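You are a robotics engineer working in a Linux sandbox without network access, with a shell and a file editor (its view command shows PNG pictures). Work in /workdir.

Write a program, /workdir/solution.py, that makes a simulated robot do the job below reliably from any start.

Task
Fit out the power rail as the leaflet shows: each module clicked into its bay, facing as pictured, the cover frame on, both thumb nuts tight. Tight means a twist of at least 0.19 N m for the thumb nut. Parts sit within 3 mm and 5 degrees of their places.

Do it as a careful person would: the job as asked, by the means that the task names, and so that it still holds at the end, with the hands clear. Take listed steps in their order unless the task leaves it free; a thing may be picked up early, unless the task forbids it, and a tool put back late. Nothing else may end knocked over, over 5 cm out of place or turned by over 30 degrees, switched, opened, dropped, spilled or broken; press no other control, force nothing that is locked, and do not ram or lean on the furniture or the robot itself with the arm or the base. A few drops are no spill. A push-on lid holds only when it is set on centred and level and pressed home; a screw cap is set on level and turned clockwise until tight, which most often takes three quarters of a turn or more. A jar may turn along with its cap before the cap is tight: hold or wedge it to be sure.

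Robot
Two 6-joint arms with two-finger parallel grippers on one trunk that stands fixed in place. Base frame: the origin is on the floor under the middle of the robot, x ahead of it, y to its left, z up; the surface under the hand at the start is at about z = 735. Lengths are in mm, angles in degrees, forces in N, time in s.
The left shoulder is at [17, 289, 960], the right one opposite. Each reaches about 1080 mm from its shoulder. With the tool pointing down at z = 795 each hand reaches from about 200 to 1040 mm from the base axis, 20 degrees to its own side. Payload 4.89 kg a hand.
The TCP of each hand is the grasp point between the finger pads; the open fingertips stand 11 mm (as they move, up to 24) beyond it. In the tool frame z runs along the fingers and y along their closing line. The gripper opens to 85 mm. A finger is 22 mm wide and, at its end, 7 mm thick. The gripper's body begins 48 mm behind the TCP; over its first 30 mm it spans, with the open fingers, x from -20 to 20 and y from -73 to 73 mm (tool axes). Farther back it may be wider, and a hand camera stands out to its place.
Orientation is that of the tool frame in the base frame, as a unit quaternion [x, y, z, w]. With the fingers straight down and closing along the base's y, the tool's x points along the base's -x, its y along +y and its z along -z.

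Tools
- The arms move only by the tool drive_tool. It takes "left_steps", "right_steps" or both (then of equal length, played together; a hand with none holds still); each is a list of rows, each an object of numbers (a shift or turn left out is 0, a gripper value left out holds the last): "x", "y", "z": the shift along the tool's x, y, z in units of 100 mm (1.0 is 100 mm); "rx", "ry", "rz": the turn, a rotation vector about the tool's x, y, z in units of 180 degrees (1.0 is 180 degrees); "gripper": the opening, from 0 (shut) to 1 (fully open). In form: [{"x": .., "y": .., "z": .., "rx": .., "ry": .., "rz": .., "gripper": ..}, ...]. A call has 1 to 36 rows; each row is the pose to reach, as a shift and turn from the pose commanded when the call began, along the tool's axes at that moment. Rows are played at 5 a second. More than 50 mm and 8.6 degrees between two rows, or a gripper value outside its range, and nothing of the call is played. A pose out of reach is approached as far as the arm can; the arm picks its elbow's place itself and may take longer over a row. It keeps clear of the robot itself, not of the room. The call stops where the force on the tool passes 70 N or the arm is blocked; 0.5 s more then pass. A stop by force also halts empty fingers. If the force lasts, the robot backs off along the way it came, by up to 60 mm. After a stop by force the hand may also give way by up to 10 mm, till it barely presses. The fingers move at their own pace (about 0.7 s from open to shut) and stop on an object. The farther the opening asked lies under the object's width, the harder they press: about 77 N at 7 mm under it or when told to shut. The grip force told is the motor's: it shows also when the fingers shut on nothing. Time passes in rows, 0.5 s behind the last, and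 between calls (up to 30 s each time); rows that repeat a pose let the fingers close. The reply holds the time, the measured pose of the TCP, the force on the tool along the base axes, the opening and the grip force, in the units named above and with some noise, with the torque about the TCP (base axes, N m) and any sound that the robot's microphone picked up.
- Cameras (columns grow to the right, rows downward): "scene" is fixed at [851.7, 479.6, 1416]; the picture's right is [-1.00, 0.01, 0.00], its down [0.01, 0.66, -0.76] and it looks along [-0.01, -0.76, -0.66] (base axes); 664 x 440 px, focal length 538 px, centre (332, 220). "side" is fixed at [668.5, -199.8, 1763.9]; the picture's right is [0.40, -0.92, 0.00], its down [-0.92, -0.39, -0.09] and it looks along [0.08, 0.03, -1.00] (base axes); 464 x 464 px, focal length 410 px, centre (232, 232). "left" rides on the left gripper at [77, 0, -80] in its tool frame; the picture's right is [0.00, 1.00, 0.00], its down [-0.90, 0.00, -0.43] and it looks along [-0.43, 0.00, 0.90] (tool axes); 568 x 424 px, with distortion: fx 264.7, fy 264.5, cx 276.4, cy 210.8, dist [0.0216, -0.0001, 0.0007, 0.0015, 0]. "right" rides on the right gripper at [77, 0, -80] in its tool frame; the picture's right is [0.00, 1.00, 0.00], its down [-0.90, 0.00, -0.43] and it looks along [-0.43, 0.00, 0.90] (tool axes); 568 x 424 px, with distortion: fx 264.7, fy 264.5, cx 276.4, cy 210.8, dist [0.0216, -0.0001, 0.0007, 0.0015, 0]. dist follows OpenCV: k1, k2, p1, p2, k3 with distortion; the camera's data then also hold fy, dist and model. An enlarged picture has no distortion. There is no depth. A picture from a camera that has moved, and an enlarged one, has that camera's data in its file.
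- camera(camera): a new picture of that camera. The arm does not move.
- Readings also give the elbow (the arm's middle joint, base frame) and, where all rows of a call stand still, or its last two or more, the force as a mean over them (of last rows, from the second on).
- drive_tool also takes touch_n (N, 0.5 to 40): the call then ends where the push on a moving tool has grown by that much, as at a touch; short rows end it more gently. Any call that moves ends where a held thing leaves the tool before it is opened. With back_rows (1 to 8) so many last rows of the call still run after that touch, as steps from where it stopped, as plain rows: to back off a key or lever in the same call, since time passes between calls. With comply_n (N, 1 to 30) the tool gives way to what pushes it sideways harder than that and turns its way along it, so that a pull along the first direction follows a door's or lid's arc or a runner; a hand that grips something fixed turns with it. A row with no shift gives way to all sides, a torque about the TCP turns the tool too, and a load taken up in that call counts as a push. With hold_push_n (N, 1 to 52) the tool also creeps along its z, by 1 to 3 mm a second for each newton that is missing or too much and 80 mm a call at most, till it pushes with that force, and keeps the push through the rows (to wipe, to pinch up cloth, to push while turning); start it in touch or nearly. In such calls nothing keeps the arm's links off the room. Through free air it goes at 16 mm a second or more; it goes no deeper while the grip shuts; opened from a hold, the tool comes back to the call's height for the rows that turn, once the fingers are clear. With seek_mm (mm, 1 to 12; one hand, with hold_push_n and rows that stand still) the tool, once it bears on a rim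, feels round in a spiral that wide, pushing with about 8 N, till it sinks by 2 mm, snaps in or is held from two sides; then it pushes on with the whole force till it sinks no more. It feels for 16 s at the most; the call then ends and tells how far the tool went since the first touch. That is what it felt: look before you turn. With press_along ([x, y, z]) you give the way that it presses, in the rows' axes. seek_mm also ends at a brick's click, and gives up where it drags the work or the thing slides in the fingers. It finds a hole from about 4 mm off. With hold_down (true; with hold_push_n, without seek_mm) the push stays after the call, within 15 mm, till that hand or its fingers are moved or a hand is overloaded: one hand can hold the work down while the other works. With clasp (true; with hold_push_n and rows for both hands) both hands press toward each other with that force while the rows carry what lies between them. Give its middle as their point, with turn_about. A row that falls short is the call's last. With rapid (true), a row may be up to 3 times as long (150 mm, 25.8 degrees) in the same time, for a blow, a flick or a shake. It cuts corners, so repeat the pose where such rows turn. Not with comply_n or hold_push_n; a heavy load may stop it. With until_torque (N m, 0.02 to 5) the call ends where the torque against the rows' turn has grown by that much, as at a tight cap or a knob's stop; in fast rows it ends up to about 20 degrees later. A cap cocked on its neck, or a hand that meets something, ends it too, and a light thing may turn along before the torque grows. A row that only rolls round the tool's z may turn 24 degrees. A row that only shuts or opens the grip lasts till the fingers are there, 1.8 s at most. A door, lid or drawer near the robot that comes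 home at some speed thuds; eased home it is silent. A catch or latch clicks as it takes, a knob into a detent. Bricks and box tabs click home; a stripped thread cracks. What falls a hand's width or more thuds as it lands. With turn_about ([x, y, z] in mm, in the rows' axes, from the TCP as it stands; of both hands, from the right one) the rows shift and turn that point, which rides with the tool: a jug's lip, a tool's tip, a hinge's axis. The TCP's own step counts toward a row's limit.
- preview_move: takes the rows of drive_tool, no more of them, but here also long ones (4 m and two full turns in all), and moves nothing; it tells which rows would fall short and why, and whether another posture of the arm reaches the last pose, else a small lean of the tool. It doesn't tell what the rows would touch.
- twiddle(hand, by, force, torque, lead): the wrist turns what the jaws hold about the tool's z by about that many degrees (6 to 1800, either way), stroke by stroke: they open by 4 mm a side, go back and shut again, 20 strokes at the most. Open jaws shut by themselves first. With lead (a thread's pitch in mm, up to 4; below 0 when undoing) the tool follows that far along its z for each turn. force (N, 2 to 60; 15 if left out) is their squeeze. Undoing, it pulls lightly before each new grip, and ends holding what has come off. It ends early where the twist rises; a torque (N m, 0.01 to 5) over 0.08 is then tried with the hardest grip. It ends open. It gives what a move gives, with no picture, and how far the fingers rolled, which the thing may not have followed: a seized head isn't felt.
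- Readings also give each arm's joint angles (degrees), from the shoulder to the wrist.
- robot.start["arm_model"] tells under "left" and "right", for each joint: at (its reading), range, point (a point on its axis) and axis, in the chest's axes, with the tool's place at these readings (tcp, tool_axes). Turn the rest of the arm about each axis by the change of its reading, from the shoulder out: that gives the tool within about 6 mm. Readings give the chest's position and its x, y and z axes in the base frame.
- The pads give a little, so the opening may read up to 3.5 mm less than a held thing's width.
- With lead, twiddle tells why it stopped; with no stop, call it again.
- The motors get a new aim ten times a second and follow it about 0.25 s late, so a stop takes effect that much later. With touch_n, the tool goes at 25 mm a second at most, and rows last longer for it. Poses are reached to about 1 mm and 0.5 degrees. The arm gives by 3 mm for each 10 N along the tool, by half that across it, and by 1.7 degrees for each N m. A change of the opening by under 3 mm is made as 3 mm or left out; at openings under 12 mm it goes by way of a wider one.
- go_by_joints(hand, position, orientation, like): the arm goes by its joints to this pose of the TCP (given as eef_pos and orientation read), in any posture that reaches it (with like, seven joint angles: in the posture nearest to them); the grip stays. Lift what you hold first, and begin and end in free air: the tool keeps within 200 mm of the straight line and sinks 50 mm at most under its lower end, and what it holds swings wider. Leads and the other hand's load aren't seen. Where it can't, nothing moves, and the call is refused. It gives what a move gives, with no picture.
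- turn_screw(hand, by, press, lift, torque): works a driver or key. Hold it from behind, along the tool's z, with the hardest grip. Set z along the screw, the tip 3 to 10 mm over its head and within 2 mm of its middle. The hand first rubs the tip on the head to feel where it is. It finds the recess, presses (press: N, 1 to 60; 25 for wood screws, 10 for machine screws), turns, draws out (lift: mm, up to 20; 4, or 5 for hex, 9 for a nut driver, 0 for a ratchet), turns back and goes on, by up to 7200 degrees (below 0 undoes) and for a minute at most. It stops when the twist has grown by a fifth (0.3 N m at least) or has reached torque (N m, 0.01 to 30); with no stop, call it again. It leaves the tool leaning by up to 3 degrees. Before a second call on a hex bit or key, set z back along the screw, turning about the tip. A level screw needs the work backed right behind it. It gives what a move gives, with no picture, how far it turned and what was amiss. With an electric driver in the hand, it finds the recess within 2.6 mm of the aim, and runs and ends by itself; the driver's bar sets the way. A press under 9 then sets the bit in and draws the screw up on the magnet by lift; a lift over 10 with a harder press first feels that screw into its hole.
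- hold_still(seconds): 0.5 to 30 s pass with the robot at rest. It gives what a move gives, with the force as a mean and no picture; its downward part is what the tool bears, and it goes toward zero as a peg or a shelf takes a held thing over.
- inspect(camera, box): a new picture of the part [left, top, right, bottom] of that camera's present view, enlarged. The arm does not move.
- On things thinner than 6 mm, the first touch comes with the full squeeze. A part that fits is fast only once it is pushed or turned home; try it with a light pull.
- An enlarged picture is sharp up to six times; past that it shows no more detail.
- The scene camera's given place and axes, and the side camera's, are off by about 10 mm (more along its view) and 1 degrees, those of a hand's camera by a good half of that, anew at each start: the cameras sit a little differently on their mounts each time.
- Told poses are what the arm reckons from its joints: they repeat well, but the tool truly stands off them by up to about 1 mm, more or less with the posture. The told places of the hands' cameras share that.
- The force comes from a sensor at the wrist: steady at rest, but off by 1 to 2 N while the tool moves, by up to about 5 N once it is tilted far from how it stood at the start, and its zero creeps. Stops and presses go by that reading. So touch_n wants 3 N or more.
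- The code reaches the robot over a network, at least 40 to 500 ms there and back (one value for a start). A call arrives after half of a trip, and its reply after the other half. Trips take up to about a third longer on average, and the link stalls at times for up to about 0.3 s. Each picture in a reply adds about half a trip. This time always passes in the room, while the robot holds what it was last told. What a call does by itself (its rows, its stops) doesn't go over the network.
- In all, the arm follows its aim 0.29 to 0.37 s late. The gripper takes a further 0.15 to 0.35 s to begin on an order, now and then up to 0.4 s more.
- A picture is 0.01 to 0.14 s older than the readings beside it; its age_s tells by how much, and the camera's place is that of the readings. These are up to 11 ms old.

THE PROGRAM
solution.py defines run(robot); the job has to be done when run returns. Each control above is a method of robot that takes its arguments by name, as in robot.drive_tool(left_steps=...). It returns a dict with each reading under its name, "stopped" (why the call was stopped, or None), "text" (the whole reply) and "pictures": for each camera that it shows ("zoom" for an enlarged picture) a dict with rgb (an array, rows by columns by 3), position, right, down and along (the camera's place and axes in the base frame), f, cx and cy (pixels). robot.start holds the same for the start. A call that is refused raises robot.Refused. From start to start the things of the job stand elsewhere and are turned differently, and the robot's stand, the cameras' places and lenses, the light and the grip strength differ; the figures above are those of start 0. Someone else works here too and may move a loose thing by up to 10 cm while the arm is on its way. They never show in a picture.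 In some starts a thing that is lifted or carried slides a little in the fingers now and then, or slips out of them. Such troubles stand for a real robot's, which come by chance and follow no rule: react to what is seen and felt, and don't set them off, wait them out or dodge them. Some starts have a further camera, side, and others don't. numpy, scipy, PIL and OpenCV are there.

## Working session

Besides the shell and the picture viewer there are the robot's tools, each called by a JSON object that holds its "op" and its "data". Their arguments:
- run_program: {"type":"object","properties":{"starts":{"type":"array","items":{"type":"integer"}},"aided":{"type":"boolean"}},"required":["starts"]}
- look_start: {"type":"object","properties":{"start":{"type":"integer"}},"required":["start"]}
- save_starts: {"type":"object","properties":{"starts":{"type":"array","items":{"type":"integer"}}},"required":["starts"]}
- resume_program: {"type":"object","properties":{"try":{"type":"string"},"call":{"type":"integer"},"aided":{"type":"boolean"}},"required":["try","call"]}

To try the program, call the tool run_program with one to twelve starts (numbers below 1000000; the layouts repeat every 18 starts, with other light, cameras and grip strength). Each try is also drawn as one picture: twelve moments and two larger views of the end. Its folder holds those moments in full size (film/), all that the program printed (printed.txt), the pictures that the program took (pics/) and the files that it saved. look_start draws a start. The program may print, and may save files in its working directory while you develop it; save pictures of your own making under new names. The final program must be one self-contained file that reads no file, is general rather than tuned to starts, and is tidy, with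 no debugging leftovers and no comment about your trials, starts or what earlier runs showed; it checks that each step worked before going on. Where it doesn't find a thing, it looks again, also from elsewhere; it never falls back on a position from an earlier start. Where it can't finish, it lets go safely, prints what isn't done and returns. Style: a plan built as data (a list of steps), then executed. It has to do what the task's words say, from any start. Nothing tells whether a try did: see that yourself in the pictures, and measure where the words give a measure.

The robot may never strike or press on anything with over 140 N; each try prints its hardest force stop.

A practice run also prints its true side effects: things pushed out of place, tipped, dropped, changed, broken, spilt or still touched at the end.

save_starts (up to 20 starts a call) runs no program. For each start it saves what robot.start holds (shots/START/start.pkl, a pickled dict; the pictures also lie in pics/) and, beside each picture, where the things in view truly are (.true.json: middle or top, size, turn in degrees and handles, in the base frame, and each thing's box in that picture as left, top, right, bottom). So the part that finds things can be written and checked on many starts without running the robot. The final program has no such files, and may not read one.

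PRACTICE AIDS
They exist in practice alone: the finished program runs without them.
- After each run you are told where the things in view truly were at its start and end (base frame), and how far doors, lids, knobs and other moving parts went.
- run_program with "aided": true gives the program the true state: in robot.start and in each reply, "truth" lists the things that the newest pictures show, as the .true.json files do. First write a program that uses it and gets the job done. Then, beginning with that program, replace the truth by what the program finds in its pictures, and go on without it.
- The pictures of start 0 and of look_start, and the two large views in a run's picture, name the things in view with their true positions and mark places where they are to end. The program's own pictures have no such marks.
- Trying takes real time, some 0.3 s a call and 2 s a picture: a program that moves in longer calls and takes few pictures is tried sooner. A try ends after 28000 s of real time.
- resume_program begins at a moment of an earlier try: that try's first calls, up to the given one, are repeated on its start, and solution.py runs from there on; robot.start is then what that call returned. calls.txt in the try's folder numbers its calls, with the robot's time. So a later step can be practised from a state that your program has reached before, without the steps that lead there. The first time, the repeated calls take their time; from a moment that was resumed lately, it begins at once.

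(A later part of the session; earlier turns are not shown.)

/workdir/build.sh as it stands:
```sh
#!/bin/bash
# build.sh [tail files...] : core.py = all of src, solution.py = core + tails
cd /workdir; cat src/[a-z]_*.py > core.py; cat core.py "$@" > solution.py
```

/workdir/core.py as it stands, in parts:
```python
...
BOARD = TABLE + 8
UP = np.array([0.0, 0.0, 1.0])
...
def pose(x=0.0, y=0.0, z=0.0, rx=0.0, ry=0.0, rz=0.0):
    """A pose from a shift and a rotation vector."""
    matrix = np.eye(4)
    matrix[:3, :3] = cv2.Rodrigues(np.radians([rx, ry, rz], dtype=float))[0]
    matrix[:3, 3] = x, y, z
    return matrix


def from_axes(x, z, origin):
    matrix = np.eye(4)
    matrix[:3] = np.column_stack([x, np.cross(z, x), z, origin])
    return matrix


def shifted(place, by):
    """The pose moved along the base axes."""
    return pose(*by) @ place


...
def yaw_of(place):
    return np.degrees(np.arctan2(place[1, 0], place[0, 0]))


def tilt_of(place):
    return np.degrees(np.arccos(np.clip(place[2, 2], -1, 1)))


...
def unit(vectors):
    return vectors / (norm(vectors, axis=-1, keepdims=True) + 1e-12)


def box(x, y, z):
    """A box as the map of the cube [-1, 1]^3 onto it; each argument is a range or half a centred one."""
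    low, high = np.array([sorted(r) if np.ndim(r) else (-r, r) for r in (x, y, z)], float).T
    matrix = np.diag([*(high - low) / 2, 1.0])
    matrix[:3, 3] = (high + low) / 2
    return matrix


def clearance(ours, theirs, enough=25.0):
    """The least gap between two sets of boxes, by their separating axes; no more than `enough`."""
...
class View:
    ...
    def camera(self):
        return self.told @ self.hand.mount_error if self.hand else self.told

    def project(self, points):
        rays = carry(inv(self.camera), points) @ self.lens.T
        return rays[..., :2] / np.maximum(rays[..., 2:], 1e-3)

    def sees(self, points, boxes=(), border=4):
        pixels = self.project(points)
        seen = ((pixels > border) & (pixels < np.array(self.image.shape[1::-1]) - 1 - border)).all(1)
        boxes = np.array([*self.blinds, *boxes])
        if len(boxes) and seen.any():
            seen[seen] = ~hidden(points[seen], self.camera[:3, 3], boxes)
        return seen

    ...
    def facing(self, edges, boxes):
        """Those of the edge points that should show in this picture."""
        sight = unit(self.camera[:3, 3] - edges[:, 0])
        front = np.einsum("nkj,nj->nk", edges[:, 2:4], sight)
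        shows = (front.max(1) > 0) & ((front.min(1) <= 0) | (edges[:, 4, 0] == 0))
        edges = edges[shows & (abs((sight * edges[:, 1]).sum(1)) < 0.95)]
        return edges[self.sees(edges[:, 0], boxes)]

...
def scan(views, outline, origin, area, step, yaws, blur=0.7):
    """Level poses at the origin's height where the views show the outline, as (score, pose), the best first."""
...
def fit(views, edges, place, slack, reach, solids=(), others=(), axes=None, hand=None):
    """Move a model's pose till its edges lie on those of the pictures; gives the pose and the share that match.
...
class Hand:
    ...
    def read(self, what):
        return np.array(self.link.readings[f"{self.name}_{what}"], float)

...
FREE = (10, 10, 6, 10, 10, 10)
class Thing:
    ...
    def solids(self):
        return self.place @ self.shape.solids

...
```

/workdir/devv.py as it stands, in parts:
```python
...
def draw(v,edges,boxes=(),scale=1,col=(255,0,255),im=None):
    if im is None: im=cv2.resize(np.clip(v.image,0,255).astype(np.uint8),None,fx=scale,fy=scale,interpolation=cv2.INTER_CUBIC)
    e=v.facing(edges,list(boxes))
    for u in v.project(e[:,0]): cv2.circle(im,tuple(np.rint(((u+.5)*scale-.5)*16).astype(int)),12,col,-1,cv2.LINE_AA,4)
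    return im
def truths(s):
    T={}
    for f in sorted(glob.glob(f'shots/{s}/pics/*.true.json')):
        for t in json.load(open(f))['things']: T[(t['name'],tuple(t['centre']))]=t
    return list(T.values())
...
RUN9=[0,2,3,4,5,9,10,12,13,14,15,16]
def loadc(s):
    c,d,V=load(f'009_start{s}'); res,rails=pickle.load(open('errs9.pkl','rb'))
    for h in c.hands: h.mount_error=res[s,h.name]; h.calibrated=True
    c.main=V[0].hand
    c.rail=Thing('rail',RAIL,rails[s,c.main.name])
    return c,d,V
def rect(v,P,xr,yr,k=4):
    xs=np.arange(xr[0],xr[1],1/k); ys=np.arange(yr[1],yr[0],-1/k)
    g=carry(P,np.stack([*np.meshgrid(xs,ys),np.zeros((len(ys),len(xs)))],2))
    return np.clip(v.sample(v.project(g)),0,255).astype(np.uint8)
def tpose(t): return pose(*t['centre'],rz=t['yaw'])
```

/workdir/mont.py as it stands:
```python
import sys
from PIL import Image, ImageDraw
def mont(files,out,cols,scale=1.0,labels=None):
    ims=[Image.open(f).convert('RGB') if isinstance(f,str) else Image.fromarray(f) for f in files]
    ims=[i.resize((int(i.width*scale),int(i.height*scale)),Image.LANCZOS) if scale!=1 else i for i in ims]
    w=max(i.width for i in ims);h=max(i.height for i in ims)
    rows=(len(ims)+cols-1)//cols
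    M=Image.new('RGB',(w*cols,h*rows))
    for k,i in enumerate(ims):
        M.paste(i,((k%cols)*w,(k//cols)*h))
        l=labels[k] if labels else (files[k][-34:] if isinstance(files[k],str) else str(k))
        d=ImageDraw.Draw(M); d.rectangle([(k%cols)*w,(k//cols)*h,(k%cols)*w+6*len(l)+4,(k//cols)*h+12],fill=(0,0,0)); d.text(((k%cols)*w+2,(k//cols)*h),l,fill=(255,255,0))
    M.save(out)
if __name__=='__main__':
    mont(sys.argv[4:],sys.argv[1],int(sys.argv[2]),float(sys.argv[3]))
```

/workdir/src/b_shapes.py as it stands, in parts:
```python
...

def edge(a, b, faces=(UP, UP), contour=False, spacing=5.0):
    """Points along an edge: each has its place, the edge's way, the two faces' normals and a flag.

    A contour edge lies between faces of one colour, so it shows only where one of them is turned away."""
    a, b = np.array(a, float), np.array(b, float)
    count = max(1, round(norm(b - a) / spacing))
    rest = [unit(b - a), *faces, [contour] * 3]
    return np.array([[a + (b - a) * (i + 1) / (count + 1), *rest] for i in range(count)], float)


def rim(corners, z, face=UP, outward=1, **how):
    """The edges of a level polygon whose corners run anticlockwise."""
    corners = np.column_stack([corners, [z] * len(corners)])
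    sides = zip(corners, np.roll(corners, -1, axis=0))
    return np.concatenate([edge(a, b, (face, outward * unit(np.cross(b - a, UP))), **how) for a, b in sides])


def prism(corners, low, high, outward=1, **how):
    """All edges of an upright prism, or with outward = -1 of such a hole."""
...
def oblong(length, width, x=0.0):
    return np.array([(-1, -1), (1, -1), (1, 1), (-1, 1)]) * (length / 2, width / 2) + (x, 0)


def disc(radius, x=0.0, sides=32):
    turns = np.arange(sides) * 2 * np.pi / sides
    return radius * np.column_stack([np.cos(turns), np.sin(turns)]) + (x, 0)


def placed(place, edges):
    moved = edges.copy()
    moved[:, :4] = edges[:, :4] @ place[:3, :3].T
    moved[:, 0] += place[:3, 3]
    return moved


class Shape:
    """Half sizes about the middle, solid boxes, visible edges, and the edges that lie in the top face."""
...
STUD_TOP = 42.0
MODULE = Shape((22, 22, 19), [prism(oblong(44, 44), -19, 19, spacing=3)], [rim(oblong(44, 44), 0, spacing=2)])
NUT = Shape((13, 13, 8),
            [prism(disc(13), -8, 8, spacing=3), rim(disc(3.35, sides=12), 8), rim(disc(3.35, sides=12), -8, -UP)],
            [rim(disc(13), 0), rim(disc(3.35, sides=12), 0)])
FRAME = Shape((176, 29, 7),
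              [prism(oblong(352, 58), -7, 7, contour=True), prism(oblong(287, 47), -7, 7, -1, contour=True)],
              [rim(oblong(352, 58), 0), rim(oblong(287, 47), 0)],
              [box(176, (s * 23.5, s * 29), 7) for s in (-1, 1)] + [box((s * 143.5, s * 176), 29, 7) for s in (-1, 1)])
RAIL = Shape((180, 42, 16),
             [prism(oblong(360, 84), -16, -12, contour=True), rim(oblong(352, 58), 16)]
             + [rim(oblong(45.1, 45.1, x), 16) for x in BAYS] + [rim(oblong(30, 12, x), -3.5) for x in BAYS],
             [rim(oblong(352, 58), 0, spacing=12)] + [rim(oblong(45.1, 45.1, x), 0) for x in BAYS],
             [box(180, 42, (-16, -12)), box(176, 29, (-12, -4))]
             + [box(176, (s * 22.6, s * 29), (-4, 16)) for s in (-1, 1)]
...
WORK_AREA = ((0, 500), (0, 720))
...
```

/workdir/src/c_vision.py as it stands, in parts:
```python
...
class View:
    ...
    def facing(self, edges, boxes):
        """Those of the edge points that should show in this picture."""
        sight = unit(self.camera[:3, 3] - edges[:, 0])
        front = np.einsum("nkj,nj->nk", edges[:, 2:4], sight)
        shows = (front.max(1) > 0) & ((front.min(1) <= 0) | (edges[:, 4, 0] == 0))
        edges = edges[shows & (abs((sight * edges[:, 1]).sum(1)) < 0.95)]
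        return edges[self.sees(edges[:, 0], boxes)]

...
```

View /workdir/v/m.png

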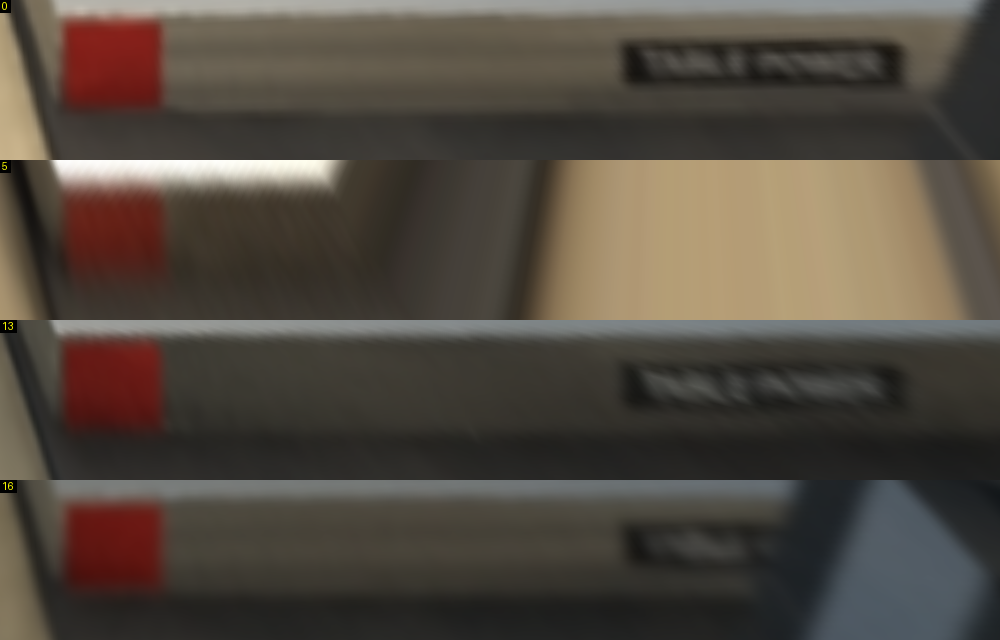

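View /workdir/v/m2.png

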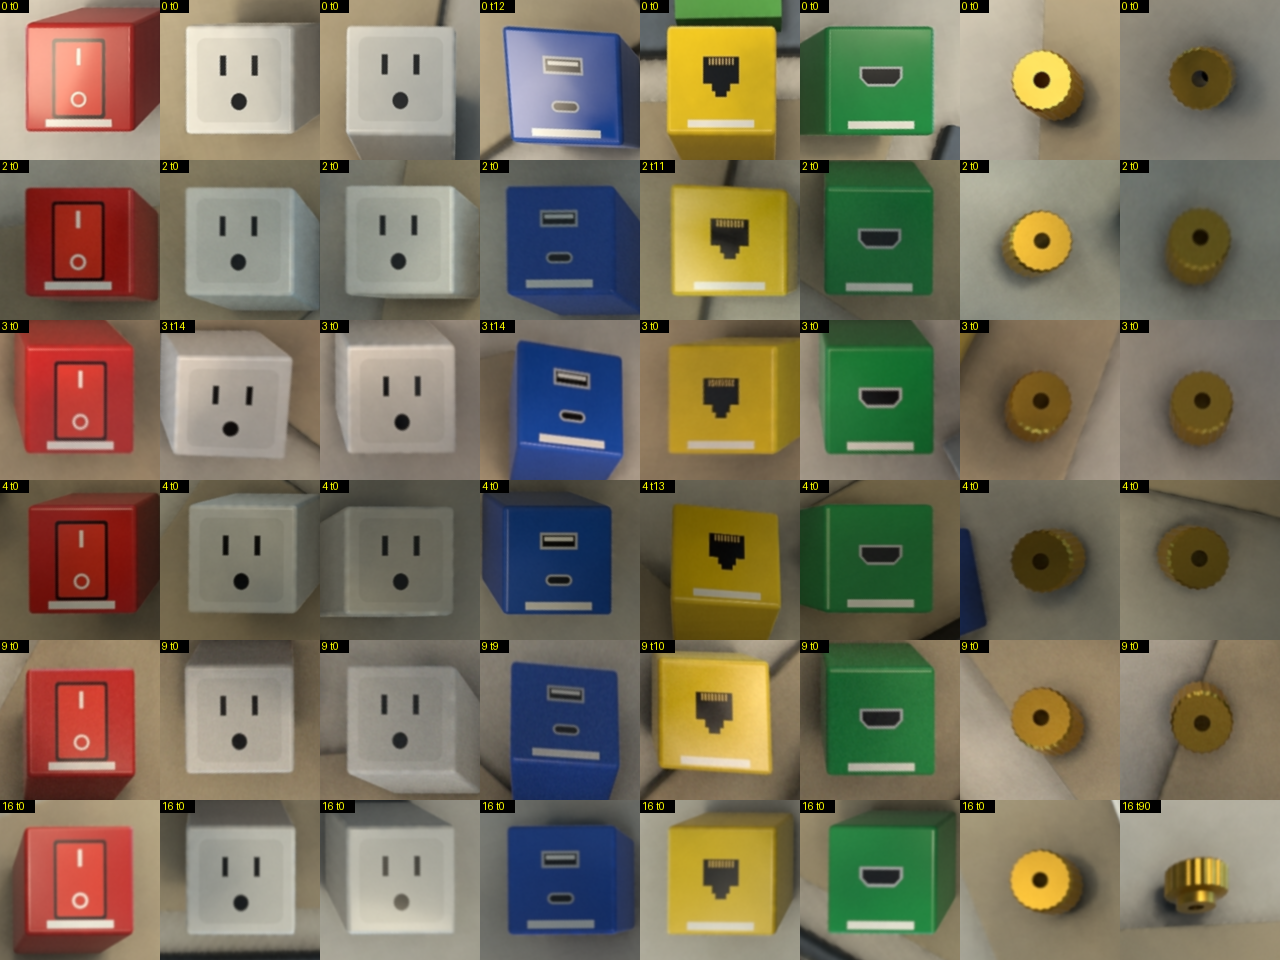

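```bash
cd /workdir && python3 -c "
from devv import *
c,d,V=loadc(16)
t=[t for t in truths(16) if 'nut' in t['name'] and t['tilt']>0][0]; print(t)
ims=[]
for v in V:
    p=np.array(t['centre'])
    if v.sees(p[None])[0]:
        cam=v.camera; z=unit(cam[:3,3]-p); x=unit(np.cross(UP,z))
        ims.append(rect(v,from_axes(x,z,p),(-25,25),(-25,25),8)); print(v.tag,z.round(2),norm(cam[:3,3]-p).round(),v.lens[0,0])
mont(ims,'v/m.png',3,1)
c,d,V=loadc(0)
v=[v for v in V if v.tag=='cal'][1]
im=draw(v,placed(c.rail.place,RAIL.edges),c.rail.solids,3)
cv2.imwrite('v/m2.png',im[100:1200,250:1400,::-1])
"
```

```text
{'name': 'thumb nut', 'centre': [734.0, -309.0, 747.0], 'size': [26.0, 26.0, 16.0], 'yaw': 87.0, 'tilt': 90, 'foot_top_z': [732.0, 763.0], 'box': [230, 213, 237, 222]}
 [-0.52  0.02  0.86] 477.0 264.7
 [-0.4   0.68  0.61] 672.0 264.7
over [0.12 0.45 0.89] 328.0 264.7
cal [0.65 0.39 0.66] 363.0 264.7
survey [-0.13  0.53  0.84] 317.0 264.7
survey [-0.4  -0.36  0.84] 316.0 264.7
survey [ 0.33 -0.38  0.87] 306.0 264.7
survey [0.39 0.1  0.91] 293.0 264.7
close [ 0.32 -0.25  0.91] 202.0 527.2
cal2 [0.45 0.62 0.64] 390.0 264.7
cal2 [0.51 0.58 0.64] 345.0 264.7
```

View /workdir/v/m.png

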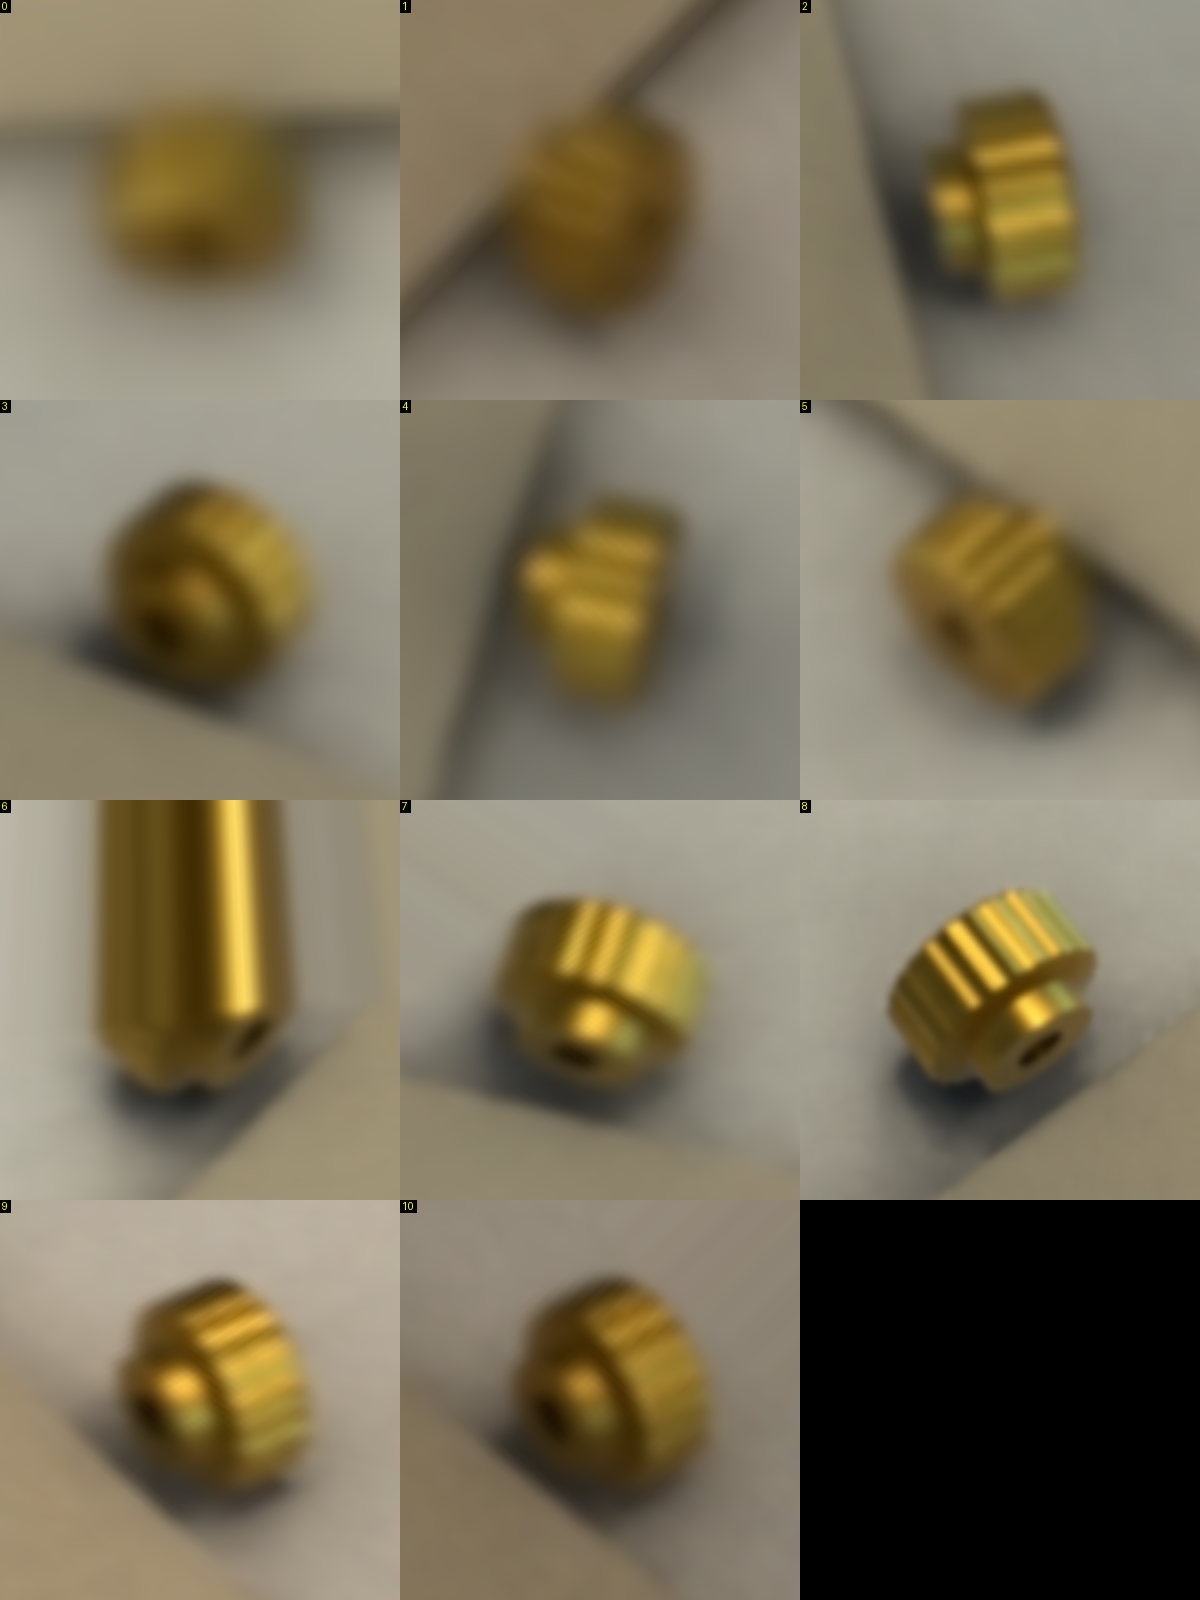

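View /workdir/v/m2.png

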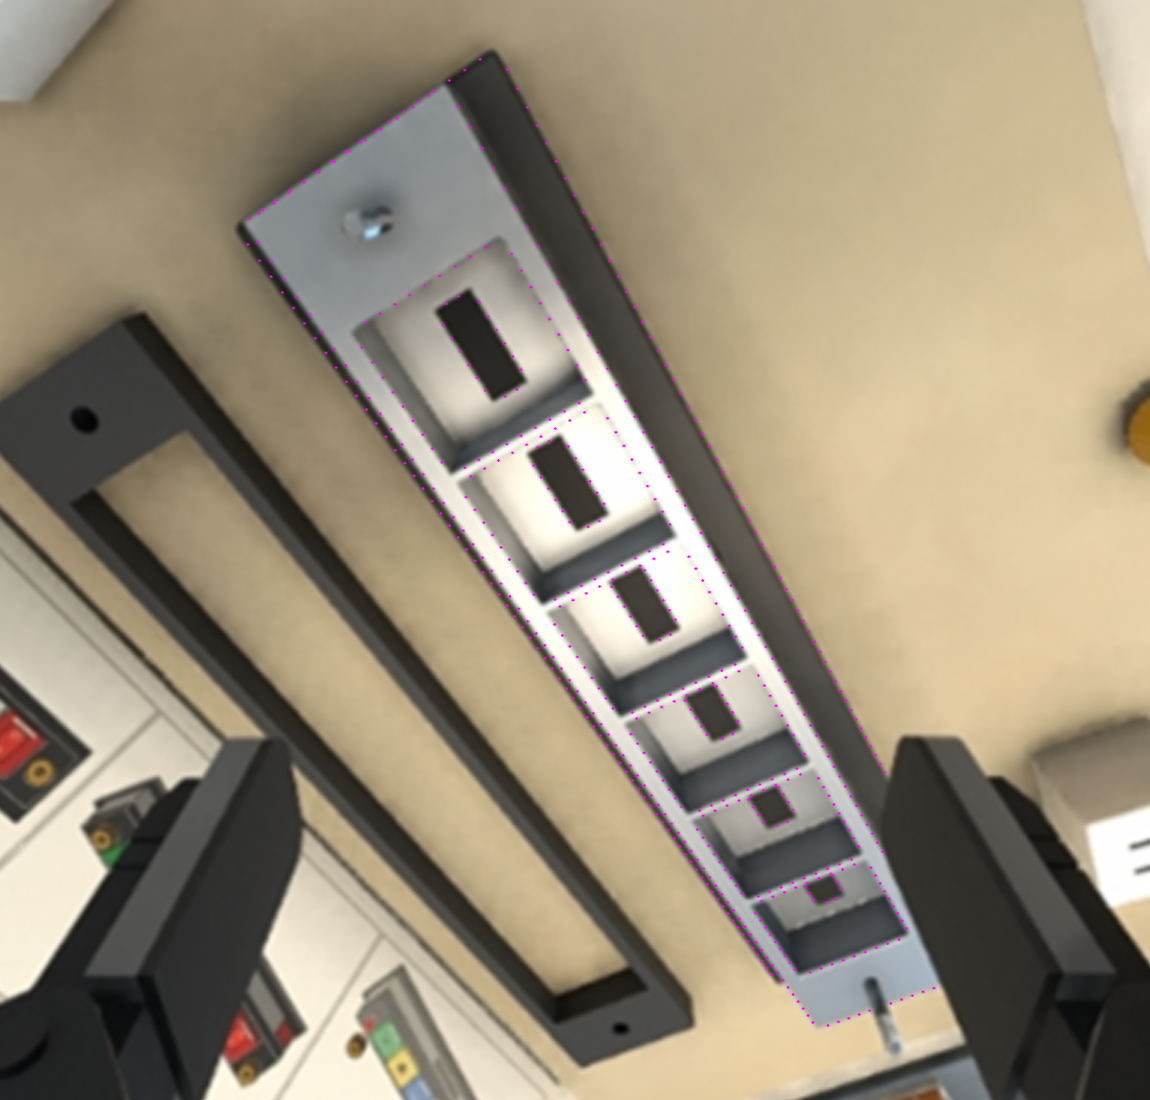

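```bash
cd /workdir && python3 - <<'EOF'
import re
p='src/b_shapes.py'; s=open(p).read()
a=s.index('NUT = Shape('); b=s.index('FRAME = Shape(')
s=s[:a]+'''NUT = Shape((13, 13, 8),
            [prism(disc(12.8), -2, 8, spacing=3, contour=True), prism(disc(8, sides=20), -8, -2, contour=True),
             rim(disc(3.35, sides=12), 8), rim(disc(3.35, sides=12), -8, -UP)],
            [rim(disc(12.8), 0), rim(disc(3.35, sides=12), 0)],
            [pose(rz=turn) @ box(11.3, 4.7, (-2, 8)) for turn in range(0, 180, 45)] + [box(5.6, 5.6, (-8, -2))])
'''+s[b:]
s=s.replace('prism(oblong(360, 84), -16, -12, contour=True)','prism(oblong(360, 84), -16, -8, contour=True)').replace('box(180, 42, (-16, -12)), box(176, 29, (-12, -4))','box(180, 42, (-16, -8)), box(176, 29, (-8, -4))')
open(p,'w').write(s)
EOF
./build.sh; python3 k6.py | awk '{print $1,$2,$NF}' | tr '\n' ';'
cat > k7.py <<'EOF'
from devv import *
import sys
for s in RUN9:
    c,d,V=loadc(s); t0=time.time()
    V=[v for v in V if v.tag in('survey',)]
    T=[t for t in truths(s) if 'module' in t['name']]
    C=[]
    for v in V:
        C+=[(sc,p,v) for sc,p in scan([v],MODULE.top,c.desk@pose(z=BOARD+34),WORK_AREA,2,np.arange(0,90,7.5),blur=0.9)[:10] if sc>0.25]
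    C.sort(key=lambda x:-x[0]); t1=time.time()
    found=[];false=[]
    for sc,p,v in C:
        p=shifted(p,-19*UP)
        if any(norm(p[:2,3]-q[:2,3])<25 for _,_,q in found): continue
        if clearance(p@MODULE.solids,c.rail.solids)<-8: continue
        q,sh=fit(V,MODULE.edges,p,FREE,6,MODULE.solids,c.rail.solids)
        q,sh=fit(V,MODULE.edges,q,FREE,3,MODULE.solids,c.rail.solids)
        (found if sh>0.6 else false).append((sc,sh,q))
    out=[]
    for sc,sh,q in found:
        t=min(T,key=lambda t:norm(q[:3,3]-t['centre']))
        out.append(f"{t['name'][:3]} {sc:.2f}/{sh:.2f} e{norm(q[:3,3]-t['centre']):.1f} t{tilt_of(q)-t['tilt']:.0f}")
    print(s,len(found),round(t1-t0,1),round(time.time()-t1,1),' | '.join(out),'false',len(false),max([(round(f[1],2),round(float(f[0]),2)) for f in false],default=0))
EOF
python3 k7.py
```

```text
0 right 0.97;0 left 0.99;2 right 0.98;2 left 0.99;3 right 0.97;3 left 0.98;4 right 0.99;4 left 0.97;5 right 0.95;5 left 0.97;9 right 0.96;9 left 0.99;10 right 0.98;10 left 0.99;12 right 0.98;12 left 1.0;13 right 0.99;13 left 0.99;14 right 0.96;14 left 1.0;15 left 0.96;15 right 0.91;16 right 0.98;16 left 0.99;0 6 1.0 1.7 whi 0.89/0.72 e0.8 t2 | yel 0.87/0.93 e0.9 t2 | whi 0.84/0.80 e1.3 t1 | blu 0.83/0.86 e2.2 t-2 | red 0.82/0.75 e3.0 t1 | gre 0.81/0.75 e0.9 t1 false 21 (np.float64(0.43), 0.5)
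2 6 1.0 1.6 whi 0.86/0.75 e1.1 t2 | whi 0.83/0.73 e1.1 t1 | red 0.82/0.80 e1.8 t2 | yel 0.81/0.74 e0.8 t1 | blu 0.78/0.70 e2.2 t2 | gre 0.64/0.83 e1.4 t1 false 20 (np.float64(0.47), 0.5)
3 6 0.9 1.8 yel 0.87/0.80 e0.8 t0 | whi 0.84/0.86 e1.0 t0 | blu 0.81/0.75 e1.5 t-1 | red 0.80/0.86 e0.9 t2 | whi 0.80/0.67 e1.1 t2 | gre 0.79/0.75 e1.2 t2 false 24 (np.float64(0.44), 0.48)
4 6 1.0 1.4 whi 0.87/0.61 e1.1 t3 | yel 0.86/0.78 e1.3 t0 | gre 0.85/0.78 e5.3 t2 | blu 0.79/0.82 e1.3 t1 | whi 0.75/0.79 e0.8 t1 | red 0.74/0.63 e9.5 t1 false 20 (np.float64(0.44), 0.38)
5 6 0.9 1.5 whi 0.88/0.80 e2.3 t4 | whi 0.87/0.74 e2.8 t3 | yel 0.84/0.73 e2.9 t4 | blu 0.80/0.64 e1.6 t2 | red 0.74/0.73 e2.0 t1 | gre 0.74/0.71 e1.4 t1 false 20 (np.float64(0.46), 0.35)
9 6 1.0 1.7 red 0.87/0.77 e1.8 t2 | whi 0.87/0.75 e0.6 t1 | whi 0.83/0.90 e0.9 t1 | yel 0.81/0.84 e1.6 t0 | blu 0.75/0.75 e3.0 t-4 | gre 0.68/0.63 e2.7 t2 false 27 (np.float64(0.52), 0.77)
10 6 0.9 1.8 yel 0.84/0.76 e2.5 t-4 | gre 0.83/0.66 e1.0 t3 | whi 0.82/0.72 e1.6 t4 | whi 0.81/0.73 e0.8 t1 | red 0.76/0.77 e1.3 t-2 | blu 0.75/0.70 e2.8 t2 false 29 (np.float64(0.52), 0.58)
12 6 0.9 1.4 yel 0.86/0.80 e1.3 t1 | whi 0.85/0.77 e1.3 t1 | blu 0.78/0.85 e1.1 t2 | red 0.75/0.85 e1.1 t-0 | whi 0.71/0.72 e1.8 t1 | gre 0.67/0.77 e1.3 t1 false 23 (np.float64(0.54), 0.51)
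13 6 1.0 1.5 yel 0.89/0.75 e8.1 t2 | red 0.84/0.87 e1.7 t-0 | whi 0.84/0.86 e5.9 t-1 | whi 0.79/0.82 e1.6 t2 | blu 0.79/0.79 e0.7 t-0 | gre 0.75/0.85 e1.7 t2 false 22 (np.float64(0.46), 0.48)
14 6 0.9 1.7 yel 0.86/0.71 e1.2 t-2 | whi 0.84/0.74 e1.4 t2 | whi 0.84/0.85 e6.1 t3 | gre 0.79/0.85 e2.6 t3 | red 0.77/0.76 e2.3 t0 | blu 0.72/0.86 e1.6 t2 false 20 (np.float64(0.47), 0.52)
15 6 1.0 1.9 whi 0.88/0.71 e1.6 t2 | red 0.85/0.73 e1.9 t3 | yel 0.82/0.68 e0.6 t-0 | blu 0.82/0.70 e1.3 t4 | gre 0.80/0.64 e0.5 t2 | whi 0.80/0.72 e0.3 t2 false 25 (np.float64(0.5), 0.81)
16 6 1.0 1.8 whi 0.89/0.73 e0.8 t0 | yel 0.82/0.69 e1.6 t2 | red 0.82/0.64 e1.6 t0 | whi 0.80/0.76 e1.0 t1 | blu 0.77/0.73 e2.3 t3 | gre 0.57/0.80 e1.2 t3 false 29 (np.float64(0.49), 0.37)
```

```bash
cd /workdir && cat > k8.py <<'EOF'
from devv import *
import sys
D=[loadc(s) for s in RUN9]
def ev(E,label,tags=('survey','close')):
    R=[]
    for s,(c,d,V) in zip(RUN9,D):
        T=[t for t in truths(s) if 'module' in t['name']]
        V=[v for v in V if v.tag in tags]
        for t in T:
            others=[*c.rail.solids]+[tpose(u)@MODULE.solids[0] for u in T if u is not t]
            p=tpose(t)@pose(1,-1,1,rz=2)
            q,sh=fit(V,E,p,FREE,6,MODULE.solids,others)
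            q,sh=fit(V,E,q,FREE,3,MODULE.solids,others)
            R.append([*(q[:3,3]-t['centre']),(yaw_of(q)-t['yaw']+45)%90-45 if t['tilt']==0 else 0,tilt_of(q)-t['tilt'],sh])
    R=np.array(R); print(label,'mean',R.mean(0).round(2),'sd',R.std(0).round(2),'max',abs(R).max(0).round(1)[:5],'minshare',R[:,5].min().round(2))
for w,h in((44,19),(43.2,18.6),(42.6,18.3),(42,18)):
    for cont in (False,True):
        ev(prism(oblong(w,w),-h,h,spacing=3,contour=cont),f'{w} {cont}')
EOF
python3 k8.py
```

```text
44 False mean [ 0.13 -0.39 -1.17  0.03  0.92  0.72] sd [0.99 1.06 1.91 0.45 1.66 0.08] max [ 4.3  2.3  7.6  1.7 10.5] minshare 0.47
44 True mean [ 0.17 -0.34 -1.77  0.02  1.67  0.75] sd [0.9  0.86 1.44 0.38 2.15 0.06] max [3.8 2.4 6.7 1.1 5.6] minshare 0.56
43.2 False mean [-0.01 -0.12 -0.02 -0.02  1.18  0.87] sd [0.47 0.59 0.63 0.46 1.8  0.07] max [1.1 1.3 1.9 1.3 9.4] minshare 0.59
43.2 True mean [ 0.03 -0.11 -0.09 -0.07  1.13  0.91] sd [0.49 0.57 0.61 0.52 1.6  0.07] max [1.7 1.6 2.3 2.1 7. ] minshare 0.7
42.6 False mean [-0.1   0.07  0.7   0.02  2.1   0.87] sd [0.59 0.72 0.76 0.62 2.09 0.06] max [2.8 2.9 4.1 2.1 9.1] minshare 0.66
42.6 True mean [ 0.05  0.21  0.83 -0.02  1.88  0.91] sd [0.72 0.9  1.49 0.58 2.3  0.07] max [ 3.9  4.6  9.6  2.  11.4] minshare 0.65
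42 False mean [-0.07  0.07  0.87  0.02  2.57  0.81] sd [0.99 0.9  1.39 0.79 2.85 0.06] max [ 3.1  3.4  6.   2.  10.6] minshare 0.65
42 True mean [0.   0.23 1.65 0.12 2.65 0.86] sd [1.15 1.29 2.04 0.76 3.54 0.09] max [ 4.3  3.9  7.   2.1 12.3] minshare 0.65
```

```bash
cd /workdir && python3 - <<'EOF'
p='src/b_shapes.py'; s=open(p).read()
s=s.replace('''def edge(a, b, faces=(UP, UP), contour=False, spacing=5.0):
    """Points along an edge: each has its place, the edge's way, the two faces' normals and a flag.

    A contour edge lies between faces of one colour, so it shows only where one of them is turned away."""''','''def edge(a, b, faces=(UP, UP), contour=False, radius=0.0, spacing=5.0):
    """Points along an edge: each has its place, the edge's way, the two faces' normals and the edge's kind.

    A contour edge lies between faces of one colour, so it shows only where one of them is turned away.  A rounded
    one is given by its axis and its radius."""''').replace('[contour] * 3]','(contour, radius, 0)]')
open(p,'w').write(s)
p='src/c_vision.py'; s=open(p).read()
s=s.replace('''        edges = edges[shows & (abs((sight * edges[:, 1]).sum(1)) < 0.95)]
''','''        across = unit(np.cross(sight, edges[:, 1]))
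        outward = np.sign(np.einsum("nkj,nj->n", edges[:, 2:4], across))
        edges = edges.copy()
        edges[:, 0] += across * (outward * edges[:, 4, 1])[:, None]
        edges = edges[shows & (abs((sight * edges[:, 1]).sum(1)) < 0.95)]
''')
open(p,'w').write(s)
p='k8.py'; s=open(p).read()
s=s[:s.index('for w,h in')]+'''for r in (1,1.5,2,2.5):
    for e in (0,0.2):
        ev(prism(oblong(44-2*r-2*e,44-2*r-2*e),-19+r+e,19-r-e,spacing=3,contour=True,radius=r),f'{r} {e}')
'''
open(p,'w').write(s)
EOF
./build.sh; python3 k8.py
```

```text
1 0 mean [ 0.08 -0.15 -0.64 -0.01  1.1   0.86] sd [0.62 0.6  0.96 0.35 1.5  0.07] max [2.3 1.6 4.4 1.  6.6] minshare 0.69
1 0.2 mean [ 0.01 -0.08  0.09 -0.05  0.91  0.92] sd [0.46 0.66 0.73 0.39 1.24 0.07] max [1.5 3.9 3.5 1.2 5.3] minshare 0.61
1.5 0 mean [ 0.01 -0.04 -0.1  -0.01  1.04  0.9 ] sd [0.49 0.48 0.73 0.38 1.36 0.07] max [1.5 1.1 2.7 1.1 6.5] minshare 0.75
1.5 0.2 mean [-0.03  0.04  0.35 -0.01  1.1   0.93] sd [0.52 0.64 0.79 0.5  1.31 0.07] max [1.6 3.1 3.5 1.9 5. ] minshare 0.59
2 0 mean [-0.09  0.04  0.38  0.02  0.98  0.91] sd [0.51 0.51 0.71 0.44 1.76 0.07] max [2.2 1.9 3.6 1.7 9.1] minshare 0.72
2 0.2 mean [-0.1  -0.04  0.53  0.06  1.36  0.92] sd [0.8  0.93 1.12 0.53 1.56 0.08] max [3.3 3.9 5.2 2.9 6.4] minshare 0.58
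2.5 0 mean [-0.06  0.02  0.59  0.16  1.1   0.9 ] sd [0.46 0.5  1.27 1.6  2.32 0.09] max [ 2.   2.1  9.9 13.2 17.4] minshare 0.5
2.5 0.2 mean [-0.09 -0.08  0.47 -0.09  1.76  0.92] sd [0.91 1.07 1.35 0.7  2.36 0.09] max [ 2.9  4.3  4.5  2.6 11.8] minshare 0.6
```

```bash
cd /workdir && python3 - <<'EOF'
p='src/b_shapes.py'; s=open(p).read()
s=s.replace('''MODULE = Shape((22, 22, 19), [prism(oblong(44, 44), -19, 19, spacing=3)], [rim(oblong(44, 44), 0, spacing=2)])''','''MODULE = Shape((22, 22, 19), [prism(oblong(40.9, 40.9), -17.45, 17.45, contour=True, radius=1.5, spacing=3)],
               [rim(oblong(43.4, 43.4), 0, spacing=2)])''')
open(p,'w').write(s)
EOF
./build.sh; cat >> devv.py <<'EOF'
def crop(v,P,edges,boxes,half=45,px=300):
    u=v.project(P[:3,3]); k=norm(v.camera[:3,3]-P[:3,3])/v.lens[0,0]; h=half/k; sc=px/(2*h)
    M=np.array([[sc,0,-(u[0]-h)*sc],[0,sc,-(u[1]-h)*sc]])
    im=cv2.warpAffine(np.clip(v.image,0,255).astype(np.uint8),M,(px,px),flags=cv2.INTER_CUBIC)
    e=v.facing(placed(P,edges),list(boxes))
    for q in v.project(e[:,0])@M[:,:2].T+M[:,2]: cv2.circle(im,tuple(np.rint(q*16).astype(int)),16,(255,0,255),-1,cv2.LINE_AA,4)
    return im
EOF
cat > k9.py <<'EOF'
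from devv import *
R=[]
for s in RUN9:
    c,d,V=loadc(s)
    T=[t for t in truths(s) if 'module' in t['name']]
    V=[v for v in V if v.tag in ('survey','close')]
    for t in T:
        others=[*c.rail.solids]+[tpose(u)@MODULE.solids[0] for u in T if u is not t]
        p=tpose(t)@pose(1,-1,1,rz=2)
        q,sh=fit(V,MODULE.edges,p,FREE,6,MODULE.solids,others)
        q,sh=fit(V,MODULE.edges,q,FREE,3,MODULE.solids,others)
        e=abs(tilt_of(q)-t['tilt'])
        if e>2.5:
            W=sorted([v for v in V if v.sees(q[None,:3,3])[0]],key=lambda v:norm(v.camera[:3,3]-q[:3,3])/v.lens[0,0])[:4]
            R.append((e,[crop(v,q,MODULE.edges,[*others,*(q@MODULE.solids)]) for v in W],f"{s} t{t['tilt']} {tilt_of(q):.1f} {sh:.2f} n{len(W)}"))
R.sort(key=lambda r:-r[0]); ims=[];lab=[]
for e,i,l in R[:4]:
    i+= [np.zeros_like(i[0])]*(4-len(i)); ims+=i; lab+=[l]*4
print([r[2] for r in R]); mont(ims,'v/m.png',4,1,lab)
EOF
python3 k9.py
```

```text
['14 t0 6.4 0.73 n4', '10 t9 12.7 0.88 n4', '3 t0 3.2 0.75 n4', '10 t0 2.6 0.89 n4']
```

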